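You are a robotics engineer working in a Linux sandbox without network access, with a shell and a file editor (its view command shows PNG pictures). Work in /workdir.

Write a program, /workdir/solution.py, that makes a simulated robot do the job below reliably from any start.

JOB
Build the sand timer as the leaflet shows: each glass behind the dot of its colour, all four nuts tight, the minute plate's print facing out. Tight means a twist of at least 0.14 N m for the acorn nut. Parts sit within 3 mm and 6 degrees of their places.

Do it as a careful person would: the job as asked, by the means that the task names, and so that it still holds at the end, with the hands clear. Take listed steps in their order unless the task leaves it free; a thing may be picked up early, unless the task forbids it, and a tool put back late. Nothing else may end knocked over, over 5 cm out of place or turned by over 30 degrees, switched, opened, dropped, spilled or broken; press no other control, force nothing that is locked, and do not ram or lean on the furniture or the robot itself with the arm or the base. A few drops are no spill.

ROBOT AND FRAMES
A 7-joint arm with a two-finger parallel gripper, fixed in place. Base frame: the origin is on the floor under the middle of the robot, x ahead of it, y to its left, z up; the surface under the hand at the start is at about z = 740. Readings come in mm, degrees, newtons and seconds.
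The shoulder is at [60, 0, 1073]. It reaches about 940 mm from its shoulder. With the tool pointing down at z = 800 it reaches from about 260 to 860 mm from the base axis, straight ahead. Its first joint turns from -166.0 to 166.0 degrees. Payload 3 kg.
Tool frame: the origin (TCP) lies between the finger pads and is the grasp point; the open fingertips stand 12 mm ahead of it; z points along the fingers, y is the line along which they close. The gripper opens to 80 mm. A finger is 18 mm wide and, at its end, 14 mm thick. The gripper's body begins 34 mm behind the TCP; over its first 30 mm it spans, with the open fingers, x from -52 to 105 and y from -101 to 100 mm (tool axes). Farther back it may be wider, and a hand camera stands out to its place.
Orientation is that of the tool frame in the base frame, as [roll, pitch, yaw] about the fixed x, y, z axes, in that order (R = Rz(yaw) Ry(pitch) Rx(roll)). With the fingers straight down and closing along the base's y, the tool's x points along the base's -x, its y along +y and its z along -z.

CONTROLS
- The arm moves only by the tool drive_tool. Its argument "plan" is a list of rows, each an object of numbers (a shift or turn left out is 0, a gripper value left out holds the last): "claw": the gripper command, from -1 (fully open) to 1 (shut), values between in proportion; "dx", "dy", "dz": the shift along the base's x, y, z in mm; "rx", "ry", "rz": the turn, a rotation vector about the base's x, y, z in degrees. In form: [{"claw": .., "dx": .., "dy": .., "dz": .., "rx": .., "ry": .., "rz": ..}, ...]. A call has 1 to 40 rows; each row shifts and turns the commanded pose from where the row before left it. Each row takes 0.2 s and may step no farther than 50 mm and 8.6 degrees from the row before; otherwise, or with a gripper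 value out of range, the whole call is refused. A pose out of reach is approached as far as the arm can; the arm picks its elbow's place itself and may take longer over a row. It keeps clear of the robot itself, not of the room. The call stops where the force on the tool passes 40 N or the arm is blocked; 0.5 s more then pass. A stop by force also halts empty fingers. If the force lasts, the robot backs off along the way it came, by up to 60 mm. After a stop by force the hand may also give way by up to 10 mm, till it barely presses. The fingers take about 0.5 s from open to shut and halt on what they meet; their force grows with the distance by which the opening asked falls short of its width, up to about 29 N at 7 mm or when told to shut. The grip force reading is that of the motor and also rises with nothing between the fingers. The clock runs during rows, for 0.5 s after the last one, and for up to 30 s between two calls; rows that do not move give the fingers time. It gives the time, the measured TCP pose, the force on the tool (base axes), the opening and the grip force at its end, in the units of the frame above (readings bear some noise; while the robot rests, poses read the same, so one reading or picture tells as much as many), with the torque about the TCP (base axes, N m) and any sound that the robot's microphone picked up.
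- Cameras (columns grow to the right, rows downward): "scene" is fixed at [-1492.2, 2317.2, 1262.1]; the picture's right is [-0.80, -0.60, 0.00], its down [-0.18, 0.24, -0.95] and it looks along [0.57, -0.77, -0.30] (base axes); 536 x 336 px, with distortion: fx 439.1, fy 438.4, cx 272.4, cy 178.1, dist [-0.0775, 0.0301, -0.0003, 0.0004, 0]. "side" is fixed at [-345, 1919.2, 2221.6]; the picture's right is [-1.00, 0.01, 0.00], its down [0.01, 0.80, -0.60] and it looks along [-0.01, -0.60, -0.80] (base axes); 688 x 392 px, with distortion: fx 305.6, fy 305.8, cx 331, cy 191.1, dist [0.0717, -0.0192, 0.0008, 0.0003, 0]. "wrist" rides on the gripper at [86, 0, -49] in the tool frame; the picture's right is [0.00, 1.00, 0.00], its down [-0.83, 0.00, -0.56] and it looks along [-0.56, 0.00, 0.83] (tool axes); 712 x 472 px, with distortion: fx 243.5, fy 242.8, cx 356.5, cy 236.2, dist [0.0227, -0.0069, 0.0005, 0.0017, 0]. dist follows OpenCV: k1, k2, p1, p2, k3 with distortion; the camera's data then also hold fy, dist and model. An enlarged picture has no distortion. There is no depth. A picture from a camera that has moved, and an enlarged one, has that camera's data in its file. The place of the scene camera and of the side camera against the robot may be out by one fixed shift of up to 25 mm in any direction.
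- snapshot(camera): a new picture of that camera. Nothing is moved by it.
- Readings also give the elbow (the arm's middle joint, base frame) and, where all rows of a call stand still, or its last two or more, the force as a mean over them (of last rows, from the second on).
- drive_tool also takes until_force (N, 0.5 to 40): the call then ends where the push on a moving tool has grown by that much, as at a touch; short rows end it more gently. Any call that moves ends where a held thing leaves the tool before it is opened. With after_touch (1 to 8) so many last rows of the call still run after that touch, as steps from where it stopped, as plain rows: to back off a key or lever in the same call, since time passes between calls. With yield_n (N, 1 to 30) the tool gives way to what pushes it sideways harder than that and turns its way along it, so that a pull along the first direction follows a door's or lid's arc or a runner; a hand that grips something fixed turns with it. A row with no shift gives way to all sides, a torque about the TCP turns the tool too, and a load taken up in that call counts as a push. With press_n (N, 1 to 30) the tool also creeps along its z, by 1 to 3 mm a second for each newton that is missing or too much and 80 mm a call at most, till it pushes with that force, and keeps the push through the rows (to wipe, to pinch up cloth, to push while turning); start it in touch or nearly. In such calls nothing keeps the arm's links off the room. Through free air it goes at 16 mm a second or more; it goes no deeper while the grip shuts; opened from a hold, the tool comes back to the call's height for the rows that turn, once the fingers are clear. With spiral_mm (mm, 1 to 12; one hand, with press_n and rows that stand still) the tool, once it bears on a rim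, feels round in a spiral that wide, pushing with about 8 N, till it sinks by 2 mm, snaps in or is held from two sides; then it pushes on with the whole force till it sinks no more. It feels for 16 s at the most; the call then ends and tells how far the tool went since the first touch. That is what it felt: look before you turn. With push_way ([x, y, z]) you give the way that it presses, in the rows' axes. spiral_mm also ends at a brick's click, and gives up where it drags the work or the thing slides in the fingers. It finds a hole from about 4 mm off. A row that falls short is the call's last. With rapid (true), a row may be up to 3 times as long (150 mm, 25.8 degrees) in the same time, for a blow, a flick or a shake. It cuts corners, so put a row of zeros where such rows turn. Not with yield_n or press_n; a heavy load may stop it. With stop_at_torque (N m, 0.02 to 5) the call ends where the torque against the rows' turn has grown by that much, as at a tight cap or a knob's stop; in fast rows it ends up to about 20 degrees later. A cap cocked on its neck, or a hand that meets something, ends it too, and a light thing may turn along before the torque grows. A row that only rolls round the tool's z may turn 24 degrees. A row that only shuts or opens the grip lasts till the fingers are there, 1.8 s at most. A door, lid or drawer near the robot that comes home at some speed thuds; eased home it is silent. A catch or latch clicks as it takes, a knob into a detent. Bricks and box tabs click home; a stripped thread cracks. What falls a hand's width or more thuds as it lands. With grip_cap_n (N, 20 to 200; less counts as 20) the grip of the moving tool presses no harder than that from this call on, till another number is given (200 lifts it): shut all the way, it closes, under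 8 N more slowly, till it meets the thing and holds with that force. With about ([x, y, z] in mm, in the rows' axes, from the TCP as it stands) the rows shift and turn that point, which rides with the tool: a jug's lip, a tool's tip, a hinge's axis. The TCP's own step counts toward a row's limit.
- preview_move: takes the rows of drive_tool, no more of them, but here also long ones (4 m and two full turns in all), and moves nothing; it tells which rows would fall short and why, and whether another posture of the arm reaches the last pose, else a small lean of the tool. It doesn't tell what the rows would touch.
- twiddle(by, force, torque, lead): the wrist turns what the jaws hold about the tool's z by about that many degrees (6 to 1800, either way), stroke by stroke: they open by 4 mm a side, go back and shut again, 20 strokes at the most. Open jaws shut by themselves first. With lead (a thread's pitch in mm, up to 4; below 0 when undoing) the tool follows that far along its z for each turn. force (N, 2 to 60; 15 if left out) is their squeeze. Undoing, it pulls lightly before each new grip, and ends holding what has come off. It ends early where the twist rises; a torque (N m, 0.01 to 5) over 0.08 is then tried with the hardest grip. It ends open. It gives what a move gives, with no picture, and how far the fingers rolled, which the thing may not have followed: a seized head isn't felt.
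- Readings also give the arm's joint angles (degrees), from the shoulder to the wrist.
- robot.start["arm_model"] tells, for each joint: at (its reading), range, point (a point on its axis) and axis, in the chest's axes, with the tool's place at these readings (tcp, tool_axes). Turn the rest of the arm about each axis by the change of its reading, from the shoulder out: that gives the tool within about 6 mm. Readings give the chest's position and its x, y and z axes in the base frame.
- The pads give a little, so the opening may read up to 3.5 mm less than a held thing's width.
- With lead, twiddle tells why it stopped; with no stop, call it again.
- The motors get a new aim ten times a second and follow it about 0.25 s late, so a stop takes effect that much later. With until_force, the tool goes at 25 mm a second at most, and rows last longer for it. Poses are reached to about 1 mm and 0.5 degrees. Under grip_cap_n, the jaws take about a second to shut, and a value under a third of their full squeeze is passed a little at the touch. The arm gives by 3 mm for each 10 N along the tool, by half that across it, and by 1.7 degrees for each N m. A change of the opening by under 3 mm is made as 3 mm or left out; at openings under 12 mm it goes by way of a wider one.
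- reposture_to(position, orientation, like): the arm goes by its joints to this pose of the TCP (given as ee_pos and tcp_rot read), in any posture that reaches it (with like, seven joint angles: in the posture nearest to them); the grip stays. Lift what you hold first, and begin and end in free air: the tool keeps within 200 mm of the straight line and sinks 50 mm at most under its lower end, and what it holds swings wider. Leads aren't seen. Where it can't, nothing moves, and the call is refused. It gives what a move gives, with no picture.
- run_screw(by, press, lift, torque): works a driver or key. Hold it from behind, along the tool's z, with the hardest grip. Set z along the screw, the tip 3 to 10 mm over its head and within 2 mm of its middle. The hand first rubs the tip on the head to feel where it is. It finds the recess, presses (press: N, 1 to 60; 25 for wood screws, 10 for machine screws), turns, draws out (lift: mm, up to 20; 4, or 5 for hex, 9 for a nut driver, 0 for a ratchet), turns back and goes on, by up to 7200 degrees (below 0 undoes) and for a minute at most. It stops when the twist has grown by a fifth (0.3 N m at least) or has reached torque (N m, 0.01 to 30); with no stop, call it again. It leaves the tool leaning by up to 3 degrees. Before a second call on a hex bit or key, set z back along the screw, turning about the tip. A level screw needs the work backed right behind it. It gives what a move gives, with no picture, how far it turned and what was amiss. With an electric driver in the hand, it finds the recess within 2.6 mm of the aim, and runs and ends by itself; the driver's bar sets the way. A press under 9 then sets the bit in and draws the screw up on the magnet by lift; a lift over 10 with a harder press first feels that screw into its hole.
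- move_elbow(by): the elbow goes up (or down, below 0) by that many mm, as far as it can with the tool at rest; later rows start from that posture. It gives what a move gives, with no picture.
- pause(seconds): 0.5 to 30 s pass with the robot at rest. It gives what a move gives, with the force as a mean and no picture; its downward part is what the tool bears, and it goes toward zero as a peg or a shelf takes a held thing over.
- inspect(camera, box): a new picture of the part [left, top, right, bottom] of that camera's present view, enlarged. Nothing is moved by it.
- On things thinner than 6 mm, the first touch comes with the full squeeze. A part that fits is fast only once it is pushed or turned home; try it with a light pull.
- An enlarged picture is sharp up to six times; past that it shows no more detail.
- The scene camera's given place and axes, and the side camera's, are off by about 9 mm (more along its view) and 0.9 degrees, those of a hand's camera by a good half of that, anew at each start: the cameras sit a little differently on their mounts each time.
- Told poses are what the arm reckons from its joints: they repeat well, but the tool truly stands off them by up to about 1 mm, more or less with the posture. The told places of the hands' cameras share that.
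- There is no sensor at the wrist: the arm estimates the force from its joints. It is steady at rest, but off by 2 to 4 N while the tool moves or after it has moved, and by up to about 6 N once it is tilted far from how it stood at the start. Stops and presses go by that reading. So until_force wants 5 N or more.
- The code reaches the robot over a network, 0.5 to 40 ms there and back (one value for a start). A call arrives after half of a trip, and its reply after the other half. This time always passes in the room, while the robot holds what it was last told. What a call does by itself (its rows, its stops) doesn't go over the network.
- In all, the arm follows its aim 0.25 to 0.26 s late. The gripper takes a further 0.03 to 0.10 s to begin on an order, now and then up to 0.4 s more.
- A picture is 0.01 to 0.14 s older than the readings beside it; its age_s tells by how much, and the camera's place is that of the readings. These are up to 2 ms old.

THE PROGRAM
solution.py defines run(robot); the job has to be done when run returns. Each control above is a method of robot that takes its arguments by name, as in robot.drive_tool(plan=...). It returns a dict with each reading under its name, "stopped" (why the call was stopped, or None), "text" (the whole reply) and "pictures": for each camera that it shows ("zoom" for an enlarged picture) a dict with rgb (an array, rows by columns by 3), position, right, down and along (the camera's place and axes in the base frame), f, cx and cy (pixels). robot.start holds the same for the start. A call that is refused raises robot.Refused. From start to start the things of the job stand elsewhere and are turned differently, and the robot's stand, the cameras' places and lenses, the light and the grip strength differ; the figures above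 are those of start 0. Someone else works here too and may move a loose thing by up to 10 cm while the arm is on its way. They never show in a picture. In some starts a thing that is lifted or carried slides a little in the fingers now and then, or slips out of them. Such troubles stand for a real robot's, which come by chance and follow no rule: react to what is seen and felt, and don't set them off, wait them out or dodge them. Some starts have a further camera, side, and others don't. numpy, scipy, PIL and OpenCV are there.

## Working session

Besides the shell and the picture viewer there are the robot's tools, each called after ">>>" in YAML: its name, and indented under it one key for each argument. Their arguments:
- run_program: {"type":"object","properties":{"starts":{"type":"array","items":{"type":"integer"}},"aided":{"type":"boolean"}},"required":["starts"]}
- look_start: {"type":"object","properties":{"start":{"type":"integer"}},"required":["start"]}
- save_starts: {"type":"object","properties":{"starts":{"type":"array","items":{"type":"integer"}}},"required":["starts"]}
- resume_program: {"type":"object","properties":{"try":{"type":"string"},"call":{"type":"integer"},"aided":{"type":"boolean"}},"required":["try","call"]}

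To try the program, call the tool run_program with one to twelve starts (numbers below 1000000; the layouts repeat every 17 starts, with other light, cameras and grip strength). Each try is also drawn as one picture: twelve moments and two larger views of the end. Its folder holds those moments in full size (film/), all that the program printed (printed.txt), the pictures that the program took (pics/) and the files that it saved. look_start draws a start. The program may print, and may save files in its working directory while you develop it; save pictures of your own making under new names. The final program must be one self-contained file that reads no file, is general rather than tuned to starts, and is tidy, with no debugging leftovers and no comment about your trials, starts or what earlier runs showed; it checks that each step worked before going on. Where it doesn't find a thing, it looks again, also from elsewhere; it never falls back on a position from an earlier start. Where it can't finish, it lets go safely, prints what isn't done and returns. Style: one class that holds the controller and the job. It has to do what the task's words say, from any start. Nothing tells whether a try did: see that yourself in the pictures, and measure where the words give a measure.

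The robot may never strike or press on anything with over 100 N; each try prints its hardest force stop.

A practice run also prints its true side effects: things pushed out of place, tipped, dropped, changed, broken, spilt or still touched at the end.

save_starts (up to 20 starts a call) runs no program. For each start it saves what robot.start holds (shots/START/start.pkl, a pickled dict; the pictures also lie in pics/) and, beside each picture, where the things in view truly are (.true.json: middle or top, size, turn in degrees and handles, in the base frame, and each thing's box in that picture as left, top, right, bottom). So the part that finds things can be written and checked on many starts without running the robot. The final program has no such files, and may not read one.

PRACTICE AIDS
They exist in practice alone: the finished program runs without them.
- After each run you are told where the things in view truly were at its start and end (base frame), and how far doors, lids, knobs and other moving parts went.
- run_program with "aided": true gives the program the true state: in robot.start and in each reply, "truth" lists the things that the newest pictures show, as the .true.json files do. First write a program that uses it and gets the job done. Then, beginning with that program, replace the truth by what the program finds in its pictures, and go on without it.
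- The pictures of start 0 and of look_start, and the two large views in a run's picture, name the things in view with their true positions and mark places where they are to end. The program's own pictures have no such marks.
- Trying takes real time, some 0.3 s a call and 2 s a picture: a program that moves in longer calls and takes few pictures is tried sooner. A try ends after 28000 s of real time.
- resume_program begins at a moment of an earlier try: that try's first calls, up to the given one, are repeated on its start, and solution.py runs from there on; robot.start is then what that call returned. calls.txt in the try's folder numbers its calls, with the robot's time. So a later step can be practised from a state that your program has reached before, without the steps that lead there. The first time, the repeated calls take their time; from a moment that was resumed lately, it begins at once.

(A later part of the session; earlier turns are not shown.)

View /workdir/v/a.png

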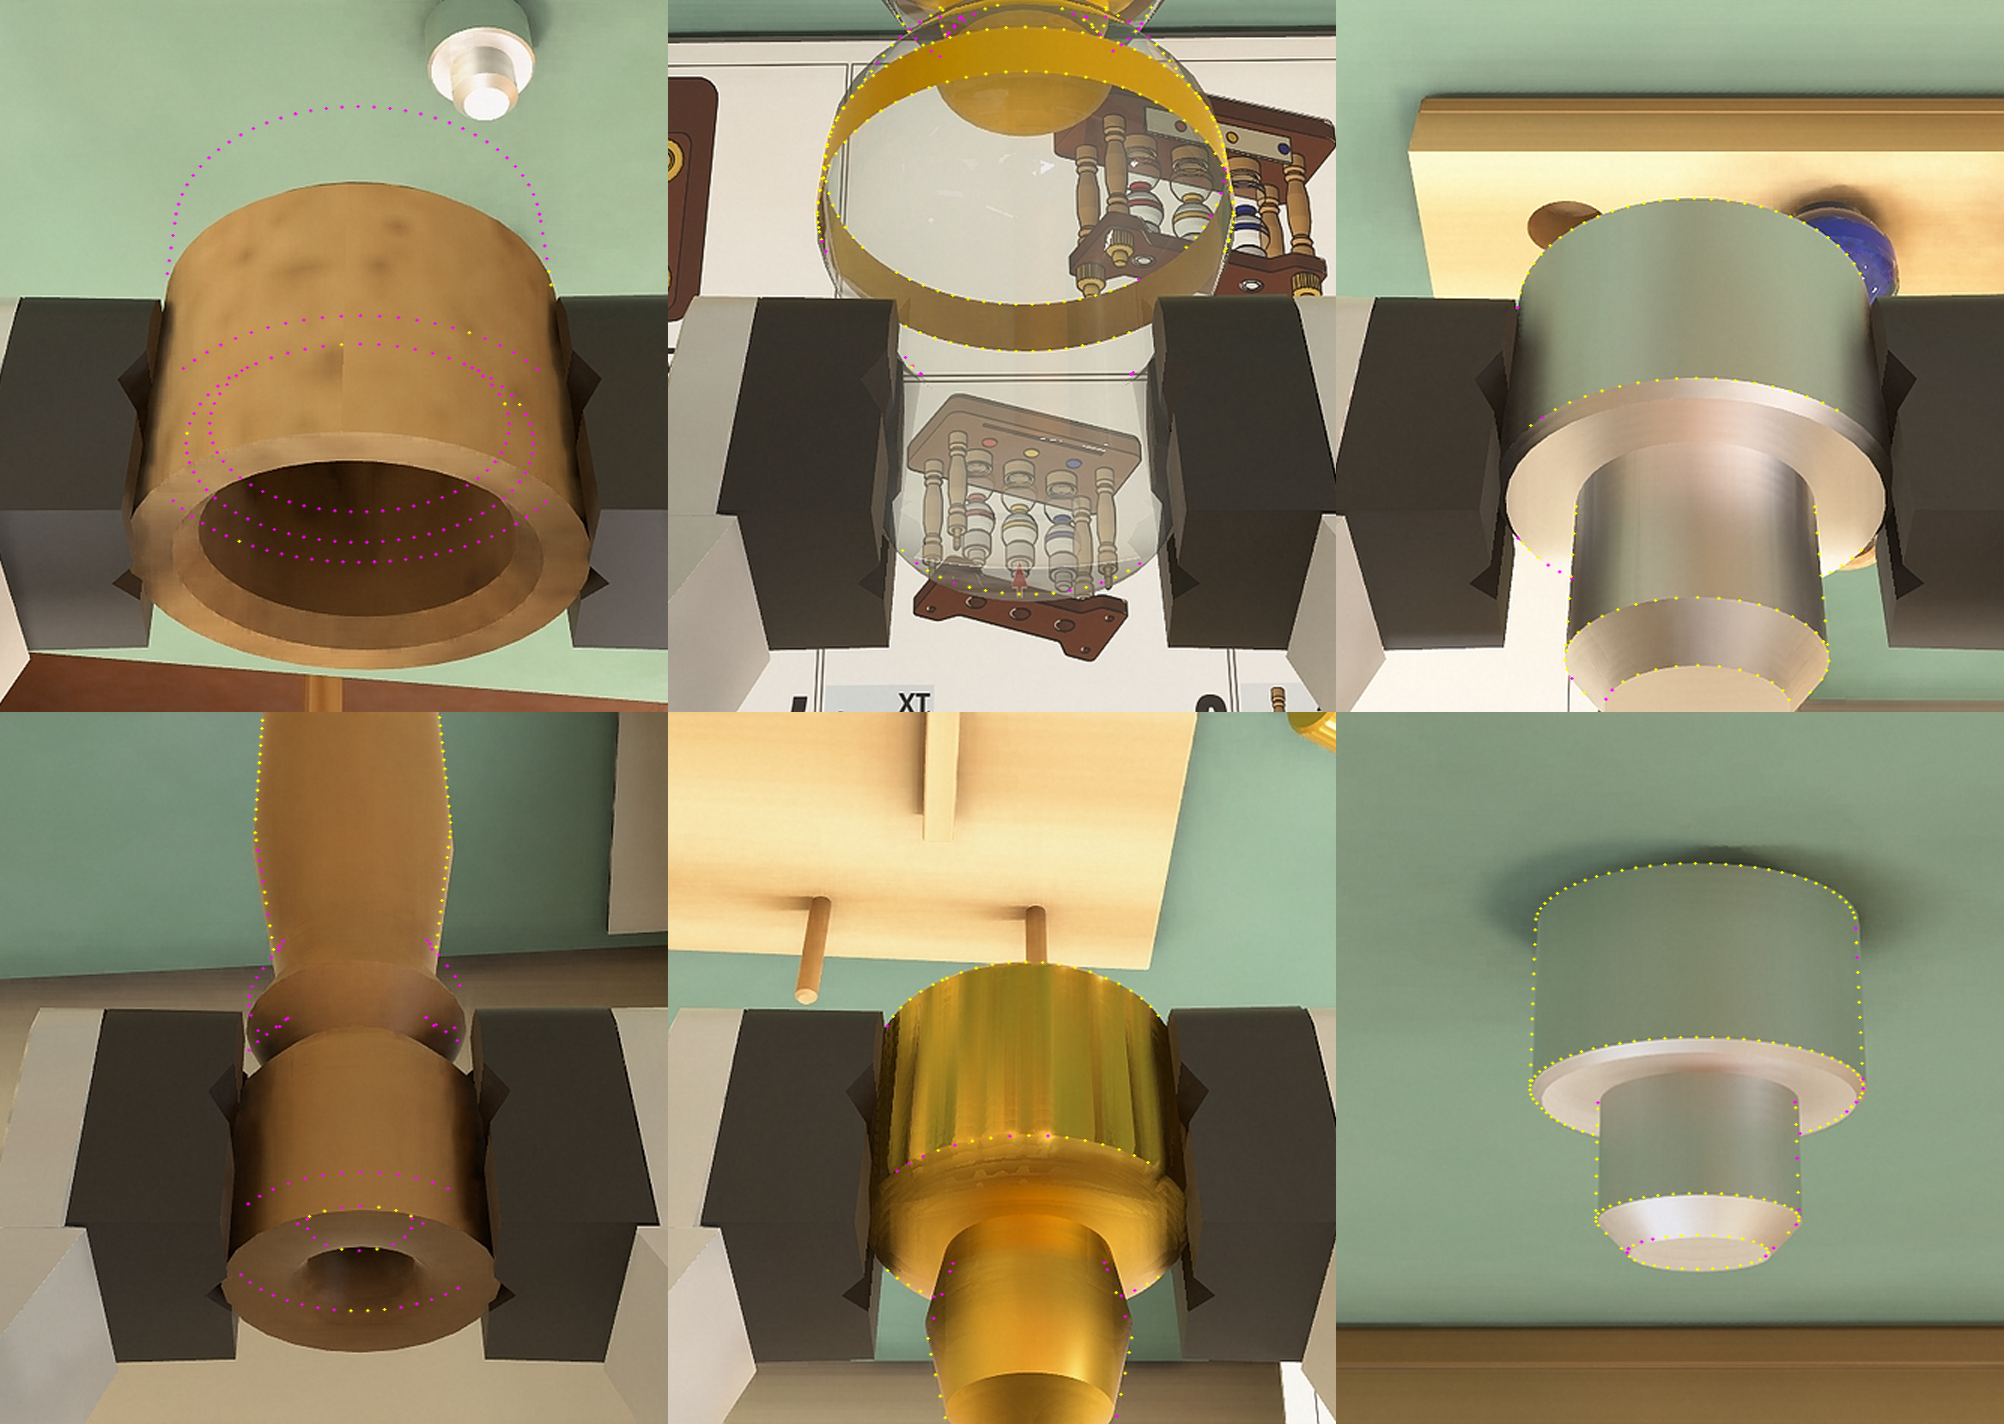

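```bash
cd /workdir && ls && wc -l src/*.py && cat src/a_head.py src/b_geom.py src/c_shapes.py
```

```text
dev.py
exp10.py
exp11.py
exp12.py
exp8.py
exp9.py
exp_common.py
lib0.py
m2.py
m3.py
m4.py
m5.py
m6.py
m7.py
m8.py
meas.py
mont.py
pics
runs
shots
solution.py
src
start0
sv.py
sv2.py
t1.py
t10.py
t11.py
t2.py
t3.py
t4.py
t5.py
t6.py
t7.py
t8.py
t9.py
v
   13 src/a_head.py
   68 src/b_geom.py
  130 src/c_shapes.py
  169 src/d_vision.py
   29 src/e_hand.py
  263 src/f_scene.py
   68 src/g_arm.py
  740 total
"""Builds the sand timer in the leaflet's order, guided by the wrist camera and by touch.

Lengths are in mm, angles in degrees, and poses are 4 x 4 matrices in the robot's base frame.
"""
from itertools import permutations, product
from types import SimpleNamespace

import cv2
import numpy as np
from scipy.optimize import least_squares
from scipy.spatial import ConvexHull
from scipy.spatial.transform import Rotation


# ---------------------------------------------------------------- geometry

def shift(x=0.0, y=0.0, z=0.0):
    pose = np.eye(4)
    pose[:3, 3] = x, y, z
    return pose


def turn(x=0.0, y=0.0, z=0.0):
    """The pose that turns by a rotation vector."""
    pose = np.eye(4)
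    pose[:3, :3] = Rotation.from_rotvec([x, y, z], degrees=True).as_matrix()
    return pose


def inverse(pose):
    result = np.eye(4)
    result[:3, :3] = pose[:3, :3].T
    result[:3, 3] = -pose[:3, :3].T @ pose[:3, 3]
    return result


def apply(pose, points):
    return np.asarray(points, float) @ pose[:3, :3].T + pose[:3, 3]


def nudge(pose, step):
    """Shifts a pose by step[:3] and turns it about its own origin by step[3:], in base axes."""
    result = turn(*step[3:]) @ pose
    result[:3, 3] = pose[:3, 3] + step[:3]
    return result


def difference(start, goal):
    """The step with which nudge leads from start to goal."""
    rotation = Rotation.from_matrix(goal[:3, :3] @ start[:3, :3].T).as_rotvec(degrees=True)
    return np.r_[goal[:3, 3] - start[:3, 3], rotation]


def heading(vector):
    return np.degrees(np.arctan2(vector[1], vector[0]))


def unit(vector):
    return vector / np.maximum(np.linalg.norm(vector, axis=-1, keepdims=True), 1e-9)


def angle_between(a, b):
    return np.degrees(np.arccos(np.clip(unit(np.asarray(a, float)) @ unit(np.asarray(b, float)), -1, 1)))


def corners(xs, ys, zs):
    return np.array(list(product(xs, ys, zs)), float)


def circle_edge(x, y, z, radius, spacing=1.5):
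    """Points along a level circle, each with its tangent, as rows of six numbers."""
    a = np.linspace(0, 2 * np.pi, max(12, int(2 * np.pi * radius / spacing)), endpoint=False)
    return np.c_[x + radius * np.cos(a), y + radius * np.sin(a), z + 0 * a, -np.sin(a), np.cos(a), 0 * a]


def line_edge(a, b, spacing=3.0):
    a, b = np.asarray(a, float), np.asarray(b, float)
    count = max(1, int(np.linalg.norm(b - a) / spacing))
    points = a + np.outer((np.arange(count) + 0.5) / count, b - a)
    return np.c_[points, np.tile(unit(b - a), (count, 1))]


# ---------------------------------------------------------------- the kit

def mirrored(half, length):
    return half + [(r, length - z) for r, z in reversed(half)]


def lathe(profile, rims, rings=(), solid=None):
    """The edges of a turned part, as a function of the eye's place.

    The profile lists (radius, height) from the bottom's middle round to the top's middle. Rims are the indices
    of its sharp corners, rings are further circles, and solid is the part of it that can't be seen through.
    """
    profile = np.array(profile, float)
    raster = np.zeros((1100, 220), np.uint8)
    cv2.fillPoly(raster, [np.round(np.array(solid or profile) * 10 + [0, 20]).astype(np.int32)], 1)
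    raster = cv2.erode(raster, np.ones((5, 5), np.uint8))
    slope = unit(np.diff(profile, axis=0))
    normals = np.c_[slope[:, 1], -slope[:, 0]]
    steps = np.r_[np.arange(0.4, 4, 0.4), np.arange(4, 36, 1.0), np.arange(36, 100, 2.5)]

    def edges(eye):
        rows = [circle_edge(0, 0, z, r) for r, z in rings]
        for i, (r, z) in enumerate(profile[1:-1], 1):
            if r > 0:
                rim = circle_edge(0, 0, z, r, 1.2)
                sight = eye - rim[:, :3]
                facing = np.c_[(sight[:, :2] * rim[:, :2]).sum(1) / r, sight[:, 2]] @ normals[i - 1:i + 1].T > 0
                rows.append(rim[facing.any(1) if i in rims else facing[:, 0] != facing[:, 1]])
        for (r0, z0), (r1, z1), (nr, nz) in zip(profile, profile[1:], normals):
            cosine = (nr * r0 - nz * (eye[2] - z0)) / (nr * np.hypot(*eye[:2]) + 1e-9)
            if nr > 0.1 and abs(cosine) < 1:
                for a in np.radians(heading(eye)) + np.arccos(cosine) * np.array([-1, 1]):
                    c, s = np.cos(a), np.sin(a)
                    rows.append(line_edge([r0 * c, r0 * s, z0], [r1 * c, r1 * s, z1], 1.2))
        rows = np.vstack(rows)
        ray = rows[:, None, :3] + steps[:, None] * unit(eye - rows[:, :3])[:, None]
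        column = np.minimum(np.hypot(ray[..., 0], ray[..., 1]) * 10, 219).astype(int)
        return rows[~raster[np.clip(ray[..., 2] * 10 + 20, 0, 1099).astype(int), column].any(1)]

    return edges


def slab_edges(outline, low, high, eye):
    """The edges that an eye sees of a slab whose outline runs counter-clockwise."""
    rows = []
    near, far = (high, low) if eye[2] > (low + high) / 2 else (low, high)
    for a, b in zip(outline, np.roll(outline, -1, 0)):
        rows.append(line_edge([*a, near], [*b, near]))
        if (b - a)[1] * (eye[0] - a[0]) > (b - a)[0] * (eye[1] - a[1]):
            rows.append(line_edge([*a, far], [*b, far]))
    return np.vstack(rows)


def four_quarters(quarter):
    half = quarter + [(-x, y) for x, y in reversed(quarter)]
    return np.array(half + [(-x, -y) for x, y in half], float)


# The base's frame lies on the table under the middle pocket; x runs along it and -y is its front.
DECK = 22.0
POCKETS = (-46.0, 0.0, 46.0)
RODS = tuple(product((-80.0, 80.0), (-28.0, 28.0)))
ROD_TIP = 137.0
DOT_Y, SLOT_Y, SLOT_END = -30.0, -57.0, 65.7
BASE_OUTLINE = four_quarters([(105, 46), (103.4, 52), (99, 56.4), (93, 58)]) - [0, 12]
TOP_OUTLINE = four_quarters([(94, 37), (92.5, 40.5), (89, 42), (67.5, 42), (64.5, 40.6), (53, 26.5), (50, 25)])
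LEAFLET_WIDTH, LEAFLET_LENGTH, LEAFLET_LEAN = 422.0, 300.0, 30.0


def leaflet_edges(eye):
    left, top_left, right, top_right = apply(shift(z=4.5) @ turn(x=-LEAFLET_LEAN), corners(
        (-LEAFLET_WIDTH / 2, LEAFLET_WIDTH / 2), (0,), (0, LEAFLET_LENGTH)))
    return np.vstack([line_edge(left, right, 6), line_edge(left, top_left, 6), line_edge(right, top_right, 6)])


def base_edges(eye):
    """What shows of the base at every stage of the build: its rim, the dots and the slot."""
    rows = [line_edge([*a, DECK], [*b, DECK]) for a, b in zip(BASE_OUTLINE, np.roll(BASE_OUTLINE, -1, 0))]
    rows += [circle_edge(x, DOT_Y, DECK, 7.5) for x in POCKETS]
    for side in (-1, 1):
        rows.append(line_edge([-64, SLOT_Y + 2 * side, DECK], [64, SLOT_Y + 2 * side, DECK]))
        rows.append(line_edge([side * SLOT_END, SLOT_Y - 1, DECK], [side * SLOT_END, SLOT_Y + 1, DECK], 0.6))
    return np.vstack(rows)


def bare_base_edges(eye):
    rows = [base_edges(eye)] + [circle_edge(x, 0, DECK, 15.6, 2) for x in POCKETS]
    for x, y in RODS:
        across = 2.9 * unit(np.cross(eye - [x, y, 0], [0, 0, 1]))
        rows += [line_edge([x, y, DECK + 3] + side * across, [x, y, ROD_TIP - 12] + side * across, 5) for side in (-1, 1)]
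    return np.vstack(rows)


def top_edges(eye):
    face = 12.0 if eye[2] > 6 else 0.0
    holes = [circle_edge(x, 0, face, 9.0) for x in POCKETS] + [circle_edge(x, y, face, 3.8, 1.0) for x, y in RODS]
    return np.vstack([slab_edges(TOP_OUTLINE, 0, 12, eye)] + holes)


def plate_edges(eye):
    """The plate's frame lies on the middle of its lower edge, with the print toward -y."""
    face = np.copysign(1.5, eye[1])
    rows = [line_edge([-65, y, 32], [65, y, 32]) for y in (-1.5, 1.5)]
    for x in (-65, 65):
        rows += [line_edge([x, face, 9], [x, face, 32], 1), line_edge([x, -1.5, 32], [x, 1.5, 32], 1)]
    return np.vstack(rows)


GLASS_HALF = [(0, 0), (9, 0), (10, 1), (10, 15), (15, 20), (17.1, 25), (17.1, 30), (14.3, 37.5), (8.3, 43.5), (6.8, 47.4)]
PROFILES = {
    "seat": [(0, 0), (13.5, 0), (15, 1.5), (15, 20), (12.1, 20), (10.6, 18.5), (10.6, 5), (0, 5)],
    "glass": mirrored(GLASS_HALF, 95),
    "cap": [(0, 12), (10.6, 12), (10.6, 1.5), (12.1, 0), (13.5, 0), (13.5, 14.2), (12.7, 15), (8, 15), (8, 24.5), (5.5, 27), (0, 27)],
    "spindle": mirrored([(0, 20), (3.6, 20), (3.6, 1.5), (5, 0), (9, 0), (9, 12), (6.5, 15), (8.5, 19), (6.5, 23), (9, 38)], 96),
    "nut": [(0, 10), (3, 10), (3, 0.6), (3.6, 0), (10.3, 0), (11.1, 0.8), (11.1, 14), (5, 16.5), (6.4, 21), (5, 25.8), (0, 28.4)],
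}
EDGES = {
    "seat": lathe(PROFILES["seat"], rims=(3, 4, 5)),
    "glass": lathe(PROFILES["glass"], rims=(5, 6, 8, 11), rings=((17.1, 65), (17.1, 70)),
                   solid=GLASS_HALF[:7] + [(0.5, 36), (0.5, 43.5), (8.3, 43.5), (6.8, 47.5), (8.3, 51.5), (0, 51.5)]),
    "cap": lathe(PROFILES["cap"], rims=(2, 4, 5, 8, 9)),
    "spindle": lathe(PROFILES["spindle"], rims=(2, 4, 15, 17)),
    "nut": lathe(PROFILES["nut"], rims=(2, 4, 6)),
    "top": top_edges,
    "plate": plate_edges,
}
HEIGHTS = {kind: max(z for _, z in profile) for kind, profile in PROFILES.items()}
RADII = {kind: max(r for r, _ in profile) for kind, profile in PROFILES.items()}
```

```bash
cd /workdir && cat src/d_vision.py src/e_hand.py src/g_arm.py
```

```text
# ---------------------------------------------------------------- pictures

LEVEL = np.eye(6)[[0, 1, 5]]


def stitch(pictures):
    """Joins enlarged pictures from one camera pose into one, of even exposure: its pixels, focal length and centre."""
    focal = max(picture["f"] for picture in pictures)
    spans = [(np.array([(0, 0), p["rgb"].shape[1::-1]]) - [p["cx"], p["cy"]]) * focal / p["f"] for p in pictures]
    low, high = np.min(spans, axis=(0, 1)), np.max(spans, axis=(0, 1))
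    size = tuple(np.round(high - low).astype(int))
    whole = np.full(size[::-1] + (3,), np.nan, np.float32)
    for picture, span in zip(pictures, spans):
        warp = np.c_[np.eye(2) * focal / picture["f"], span[0] - low]
        piece = cv2.warpAffine(picture["rgb"].astype(np.float32), warp, size, borderValue=[np.nan] * 3)
        ratios = (whole / (piece + 0.01))[np.isfinite(whole + piece)]
        whole = np.where(np.isnan(whole), piece * (np.median(ratios) if len(ratios) else 1), whole)
    return whole * 255 / max(255, np.nanmax(whole)), focal, -low


def project(view, points):
    """Pixels and depths of points in a view."""
    local = (np.asarray(points, float) - view.pose[:3, 3]) @ view.pose[:3, :3]
    depth = local[..., 2]
    return local[..., :2] / np.maximum(depth, 1.0)[..., None] * view.focal + view.centre, depth


def cast(view, pixels, height):
    """Where the rays through pixels meet the level plane at a height."""
    flat = (np.asarray(pixels, float) - view.centre) / view.focal
    rays = np.concatenate([flat, np.ones_like(flat[..., :1])], -1) @ view.pose[:3, :3].T
    return view.pose[:3, 3] + rays * ((height - view.pose[2, 3]) / np.minimum(rays[..., 2:], -1e-3))


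def in_frame(view, pixels, border=3):
    rows, columns = view.rgb.shape[:2]
    return ((pixels > border) & (pixels < [columns - 1 - border, rows - 1 - border])).all(-1)


def crop(views, point, radius, most=3):
    """The parts of the views that show a place best, at most so many."""
    found = []
    for view in views:
        pixel, depth = project(view, point)
        if depth > 30 and in_frame(view, pixel) and not view.hidden[int(pixel[1]), int(pixel[0])]:
            box = project(view, point + corners(*[(-radius, radius)] * 3))[0]
            (left, top), (right, bottom) = np.maximum(box.min(0), 0).astype(int), box.max(0).astype(int)
            part = SimpleNamespace(rgb=view.rgb[top:bottom, left:right], hidden=view.hidden[top:bottom, left:right],
                                   centre=view.centre - [left, top], focal=view.focal, pose=view.pose, table=view.table)
            shown = (~part.hidden).sum() / np.prod(np.ptp(box, axis=0))
            found.append((shown * view.focal / np.linalg.norm(point - view.pose[:3, 3]), part))
    return [part for _, part in sorted(found, key=lambda entry: -entry[0])[:most]]


def sample(image, pixels):
    pixels = pixels.astype(np.float32)
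    return cv2.remap(image, pixels[..., 0], pixels[..., 1], cv2.INTER_LINEAR, borderMode=cv2.BORDER_REPLICATE)


def find_edges(view):
    """Adds to a view its colour gradients and, for eight directions, the distance to the nearest edge."""
    if hasattr(view, "tensor"):
        return
    smooth = cv2.GaussianBlur(view.rgb.astype(np.float32), (0, 0), 1.1)
    gx, gy = (cv2.Sobel(smooth, cv2.CV_32F, *order, scale=1 / 8) for order in ((1, 0), (0, 1)))
    view.tensor = np.dstack([(gx * gx).sum(2), (gx * gy).sum(2), (gy * gy).sum(2)])
    xx, xy, yy = view.tensor.transpose(2, 0, 1)
    strength = np.sqrt((xx + yy + np.hypot(xx - yy, 2 * xy)) / 2)
    direction = np.arctan2(2 * xy, xx - yy) / 2
    view.floor = max(1.6, 2.8 * float(np.percentile(strength, 35)))
    dx, dy = ((strength * 50 * f(direction)).astype(np.int16) for f in (np.cos, np.sin))
    edges = cv2.Canny(dx, dy, 50 * view.floor, 90 * view.floor, L2gradient=True) > 0
    view.distance = []
    for index in range(8):
        along = np.abs((direction - index * np.pi / 8 + np.pi / 2) % np.pi - np.pi / 2) < 0.36
        view.distance.append(cv2.distanceTransform((~(edges & along)).astype(np.uint8), cv2.DIST_L2, 3))
    view.distance = np.minimum(view.distance, 255).astype(np.uint8)


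def outline(view, edges, pose):
    """A model's edge points that a view can show: their places, pixels and normals in the picture."""
    rows = edges(apply(inverse(pose), view.pose[:3, 3]))
    points = apply(pose, rows[:, :3])
    pixels, depth = project(view, points)
    along = unit(project(view, points + 0.1 * rows[:, 3:] @ pose[:3, :3].T)[0] - pixels)
    keep = (depth > 20) & in_frame(view, pixels)
    keep[keep] = ~view.hidden[tuple(pixels[keep].astype(int).T[::-1])]
    return points[keep], pixels[keep], along[keep, ::-1] * [1, -1]


def edge_distance(view, pixels, normals):
    find_edges(view)
    index = np.round(np.arctan2(normals[..., 1], normals[..., 0]) / (np.pi / 8)).astype(int) % 8
    column = np.clip(np.round(pixels[..., 0]).astype(int), 0, view.rgb.shape[1] - 1)
    row = np.clip(np.round(pixels[..., 1]).astype(int), 0, view.rgb.shape[0] - 1)
    return view.distance[index, row, column].astype(np.float32)


def match_shifts(views, edges, pose, shifts, slack):
    """For each shift of a pose, the share of the model's edges within slack mm of an edge in the pictures."""
    total, count = np.zeros(len(shifts)), 0
    for view in views:
        points, _, normals = outline(view, edges, pose)
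        if len(points):
            every = 1 + len(points) // 250
            pixels, depth = project(view, points[::every] + shifts[:, None])
            allowed = np.maximum(1.5, slack * view.focal / np.median(depth))
            total += np.exp(-(edge_distance(view, pixels, normals[::every]) / allowed) ** 2).sum(1) * every
            count += pixels.shape[1] * every
    return total / max(count, 30)


def match(views, edges, pose, slack=0.35):
    return match_shifts(views, edges, pose, np.zeros((1, 3)), slack)[0]


def grid_shifts(reach, step, axes=np.eye(3)[:2]):
    ticks = np.arange(-round(reach / step), round(reach / step) + 1) * step
    return np.array(list(product(ticks, repeat=len(axes)))) @ axes


def snap(view, edges, pose, reach):
    """Pairs model edge points with the picture's edges up to reach mm away: points, pixels, normals."""
    find_edges(view)
    points, pixels, normals = outline(view, edges, pose)
    if len(points) < 3:
        return points[:0], pixels[:0], normals[:0]
    span = max(2.0, reach * view.focal / np.median(project(view, points)[1]))
    offsets = np.arange(-np.ceil(span) - 1, np.ceil(span) + 1.5, 0.5)
    probes = pixels[:, None] + offsets[:, None] * normals[:, None]
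    xx, xy, yy = sample(view.tensor, probes).transpose(2, 0, 1)
    nx, ny = normals[:, :1], normals[:, 1:]
    across = np.sqrt(np.maximum(nx * nx * xx + 2 * nx * ny * xy + ny * ny * yy, 0))
    before, here, after = across[:, :-4], across[:, 2:-2], across[:, 4:]
    peak = (here >= before) & (here > after) & (here > view.floor) & (here ** 2 > 0.75 * (xx + yy)[:, 2:-2])
    merit = peak * np.sqrt(here) * np.exp(-(offsets[2:-2] / span) ** 2)
    at = np.arange(len(points)), merit.argmax(1)
    bend = np.minimum(before[at] - 2 * here[at] + after[at], -1e-6)
    offset = offsets[2:-2][at[1]] + np.clip((before[at] - after[at]) / (2 * bend), -0.6, 0.6)
    found = merit[at] > 0
    return points[found], (pixels + offset[:, None] * normals)[found], normals[found]


def refine(views, edges, pose, freedom, reaches=(1.5, 1.0, 0.6, 0.4, 0.4)):
    """Fits a pose to the pictures' edges.

    The rows of freedom are the steps (as for nudge) that the pose may take, each as long as it is likely.
    """
    freedom = np.asarray(freedom, float)
    total = np.zeros(len(freedom))
    for reach in reaches:
        slopes, errors = [np.zeros((0, len(freedom)))], [np.zeros(0)]
        for view in views:
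            points, targets, normals = snap(view, edges, pose, reach)
            pixels, depth = project(view, points)
            moves = freedom[:, None, :3] + np.cross(np.radians(freedom[:, None, 3:]), points - pose[:3, 3])
            scale = depth / view.focal
            slopes.append((((project(view, points + 1e-3 * moves)[0] - pixels) * 1e3 * normals).sum(-1) * scale).T)
            errors.append(((targets - pixels) * normals).sum(-1) * scale)
        slopes, errors = np.concatenate(slopes), np.concatenate(errors)
        step = np.zeros(len(freedom))
        for width in (reach, reach / 2, reach / 3):
            weights = 4 / (1 + ((errors - slopes @ step) / width) ** 2) ** 2
            step = np.linalg.solve(slopes.T * weights @ slopes + np.eye(len(freedom)), slopes.T * weights @ errors - total)
        total += step
        pose = nudge(pose, step @ freedom)
    return pose



# ---------------------------------------------------------------- the hand

BODY = [np.r_[corners((-20, 20), (-103, 103), (-35,)), corners((-31, 31), (-103, 103), (-95, -115))],
        corners((-52, 0), (-17, 17), (-45, -115)),
        corners((0, 110), (-22, 22), (-38, -115)),
        corners((-70, 110), (-45, 45), (-112, -215))]
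FINGER = [corners((-9.2, 9.2), (0, 14.2), (12.2, -5.5)),
          np.r_[corners((-10, 10), (6, 16), (-5,)), corners((-11, 11), (6, 27), (-28, -40))],
          corners((-11, 11), (0, 27), (-28, -40))]


def fingers(gap):
    return [(solid + [0, gap / 2, 0]) * [1, side, 1] for solid in FINGER for side in (-1, 1)]


def hide(view, solids):
    """Marks as hidden what lies behind some convex solids."""
    mask = view.hidden.astype(np.uint8)
    for solid in solids:
        pixels = np.clip(project(view, solid)[0], -9000, 9000)
        cv2.fillConvexPoly(mask, cv2.convexHull(pixels.astype(np.int32)), 1)
    view.hidden = mask > 0


def hide_hand(view, tool, gap, margin):
    solids = fingers(gap) + [corners((-21, 21), (-103, 103), (-36, -42))]
    hide(view, [apply(tool, solid + margin * np.sign(solid - solid.mean(0))) for solid in solids])

# ---------------------------------------------------------------- the arm

DOWN = np.diag([-1.0, 1.0, -1.0, 1.0])


def read_arm(start):
    """The arm's kinematic model, moved into the base frame."""
    model = start["arm_model"]
    chest = shift(*start["chest position"])
    chest[:3, :3] = np.transpose(start["chest axes"])
    axes = unit(np.array(model["axis"]) @ chest[:3, :3].T)
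    tool = shift(*model["tcp"])
    tool[:3, :3] = Rotation.from_matrix(np.transpose(model["tool_axes"])).as_matrix()
    return SimpleNamespace(at=np.array(model["at"]), limits=np.array(model["range"]).T, axes=axes,
                           crosses=np.array([np.cross(np.eye(3), axis) for axis in axes]),
                           points=apply(chest, model["point"]), tool=chest @ tool)


def forward(arm, joints):
    """For rows of joint angles: the tool's poses, and each joint's axis and a point on it."""
    angles = np.radians(joints - arm.at)[..., None, None]
    turns = np.eye(3) + np.sin(angles) * arm.crosses + (1 - np.cos(angles)) * (arm.crosses @ arm.crosses)
    links = np.tile(np.eye(4), joints.shape + (1, 1))
    links[..., :3, :3] = turns
    links[..., :3, 3] = arm.points - (turns @ arm.points[..., None])[..., 0]
    for i in range(1, 7):
        links[:, i] = links[:, i - 1] @ links[:, i]
    axes = (links[..., :3, :3] @ arm.axes[..., None])[..., 0]
    points = (links[..., :3, :3] @ arm.points[..., None])[..., 0] + links[..., :3, 3]
    return links[:, 6] @ arm.tool, axes, points


def solve_arm(arm, poses, joints, rounds, upright=0.0):
    """Joint angles that reach the poses, found from a guess, and whether each does so within the joints' ranges.

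    With upright above zero the elbow is drawn to stand over the line from the shoulder to the wrist.
    """
    joints = np.array(joints, float)
    for _ in range(rounds):
        tool, axes, points = forward(arm, joints)
        rotation = Rotation.from_matrix(poses[:, :3, :3] @ tool[:, :3, :3].transpose(0, 2, 1)).as_rotvec()
        error = np.c_[(poses[:, :3, 3] - tool[:, :3, 3]) / 400, rotation]
        slopes = np.concatenate([np.cross(axes, tool[:, None, :3, 3] - points) / 400, axes], 2)
        damping = (1e-4 + 0.05 * (error ** 2).sum(1))[:, None, None] * np.eye(6)
        solver = slopes @ np.linalg.inv(slopes.transpose(0, 2, 1) @ slopes + damping)
        pull = -upright * np.radians(joints) * [0, 0, 1, 0, 0.1, 0, 0]
        error -= (pull[:, None] @ slopes)[:, 0]
        joints += np.clip(np.degrees(pull + (solver @ error[..., None])[..., 0]), -25, 25)
        joints[:, 3] = np.maximum(joints[:, 3], 31)
    tool = forward(arm, joints)[0]
    reached = (np.abs(tool - poses)[:, :3].reshape(-1, 12) < np.tile([0.01, 0.01, 0.01, 1.0], 3)).all(1)
    return joints, reached & ((joints > arm.limits[0] + 2) & (joints < arm.limits[1] - 2)).all(1)


def postures(arm, poses):
    """The usual posture, elbow up, for each of some tool poses, and whether it is in reach."""
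    poses = np.asarray(poses)
    joints = np.tile([0.0, 25, 0, 105, 0, 50, 0], (len(poses), 1))
    joints[:, 0] = heading((poses[:, :3, 3] - 200 * poses[:, :3, 2] - arm.points[0]).T)
    tool = forward(arm, joints)[0]
    relative = tool[:, :3, :3].transpose(0, 2, 1) @ poses[:, :3, :3]
    joints[:, 6] = np.degrees(np.arctan2(relative[:, 1, 0] - relative[:, 0, 1], relative[:, 0, 0] + relative[:, 1, 1]))
    joints = solve_arm(arm, poses, joints, 16, upright=0.5)[0]
    middle = arm.limits[:, 6].mean()
    joints[:, 6] = (joints[:, 6] - middle + 180) % 360 - 180 + middle
    return solve_arm(arm, poses, joints, 6)
```

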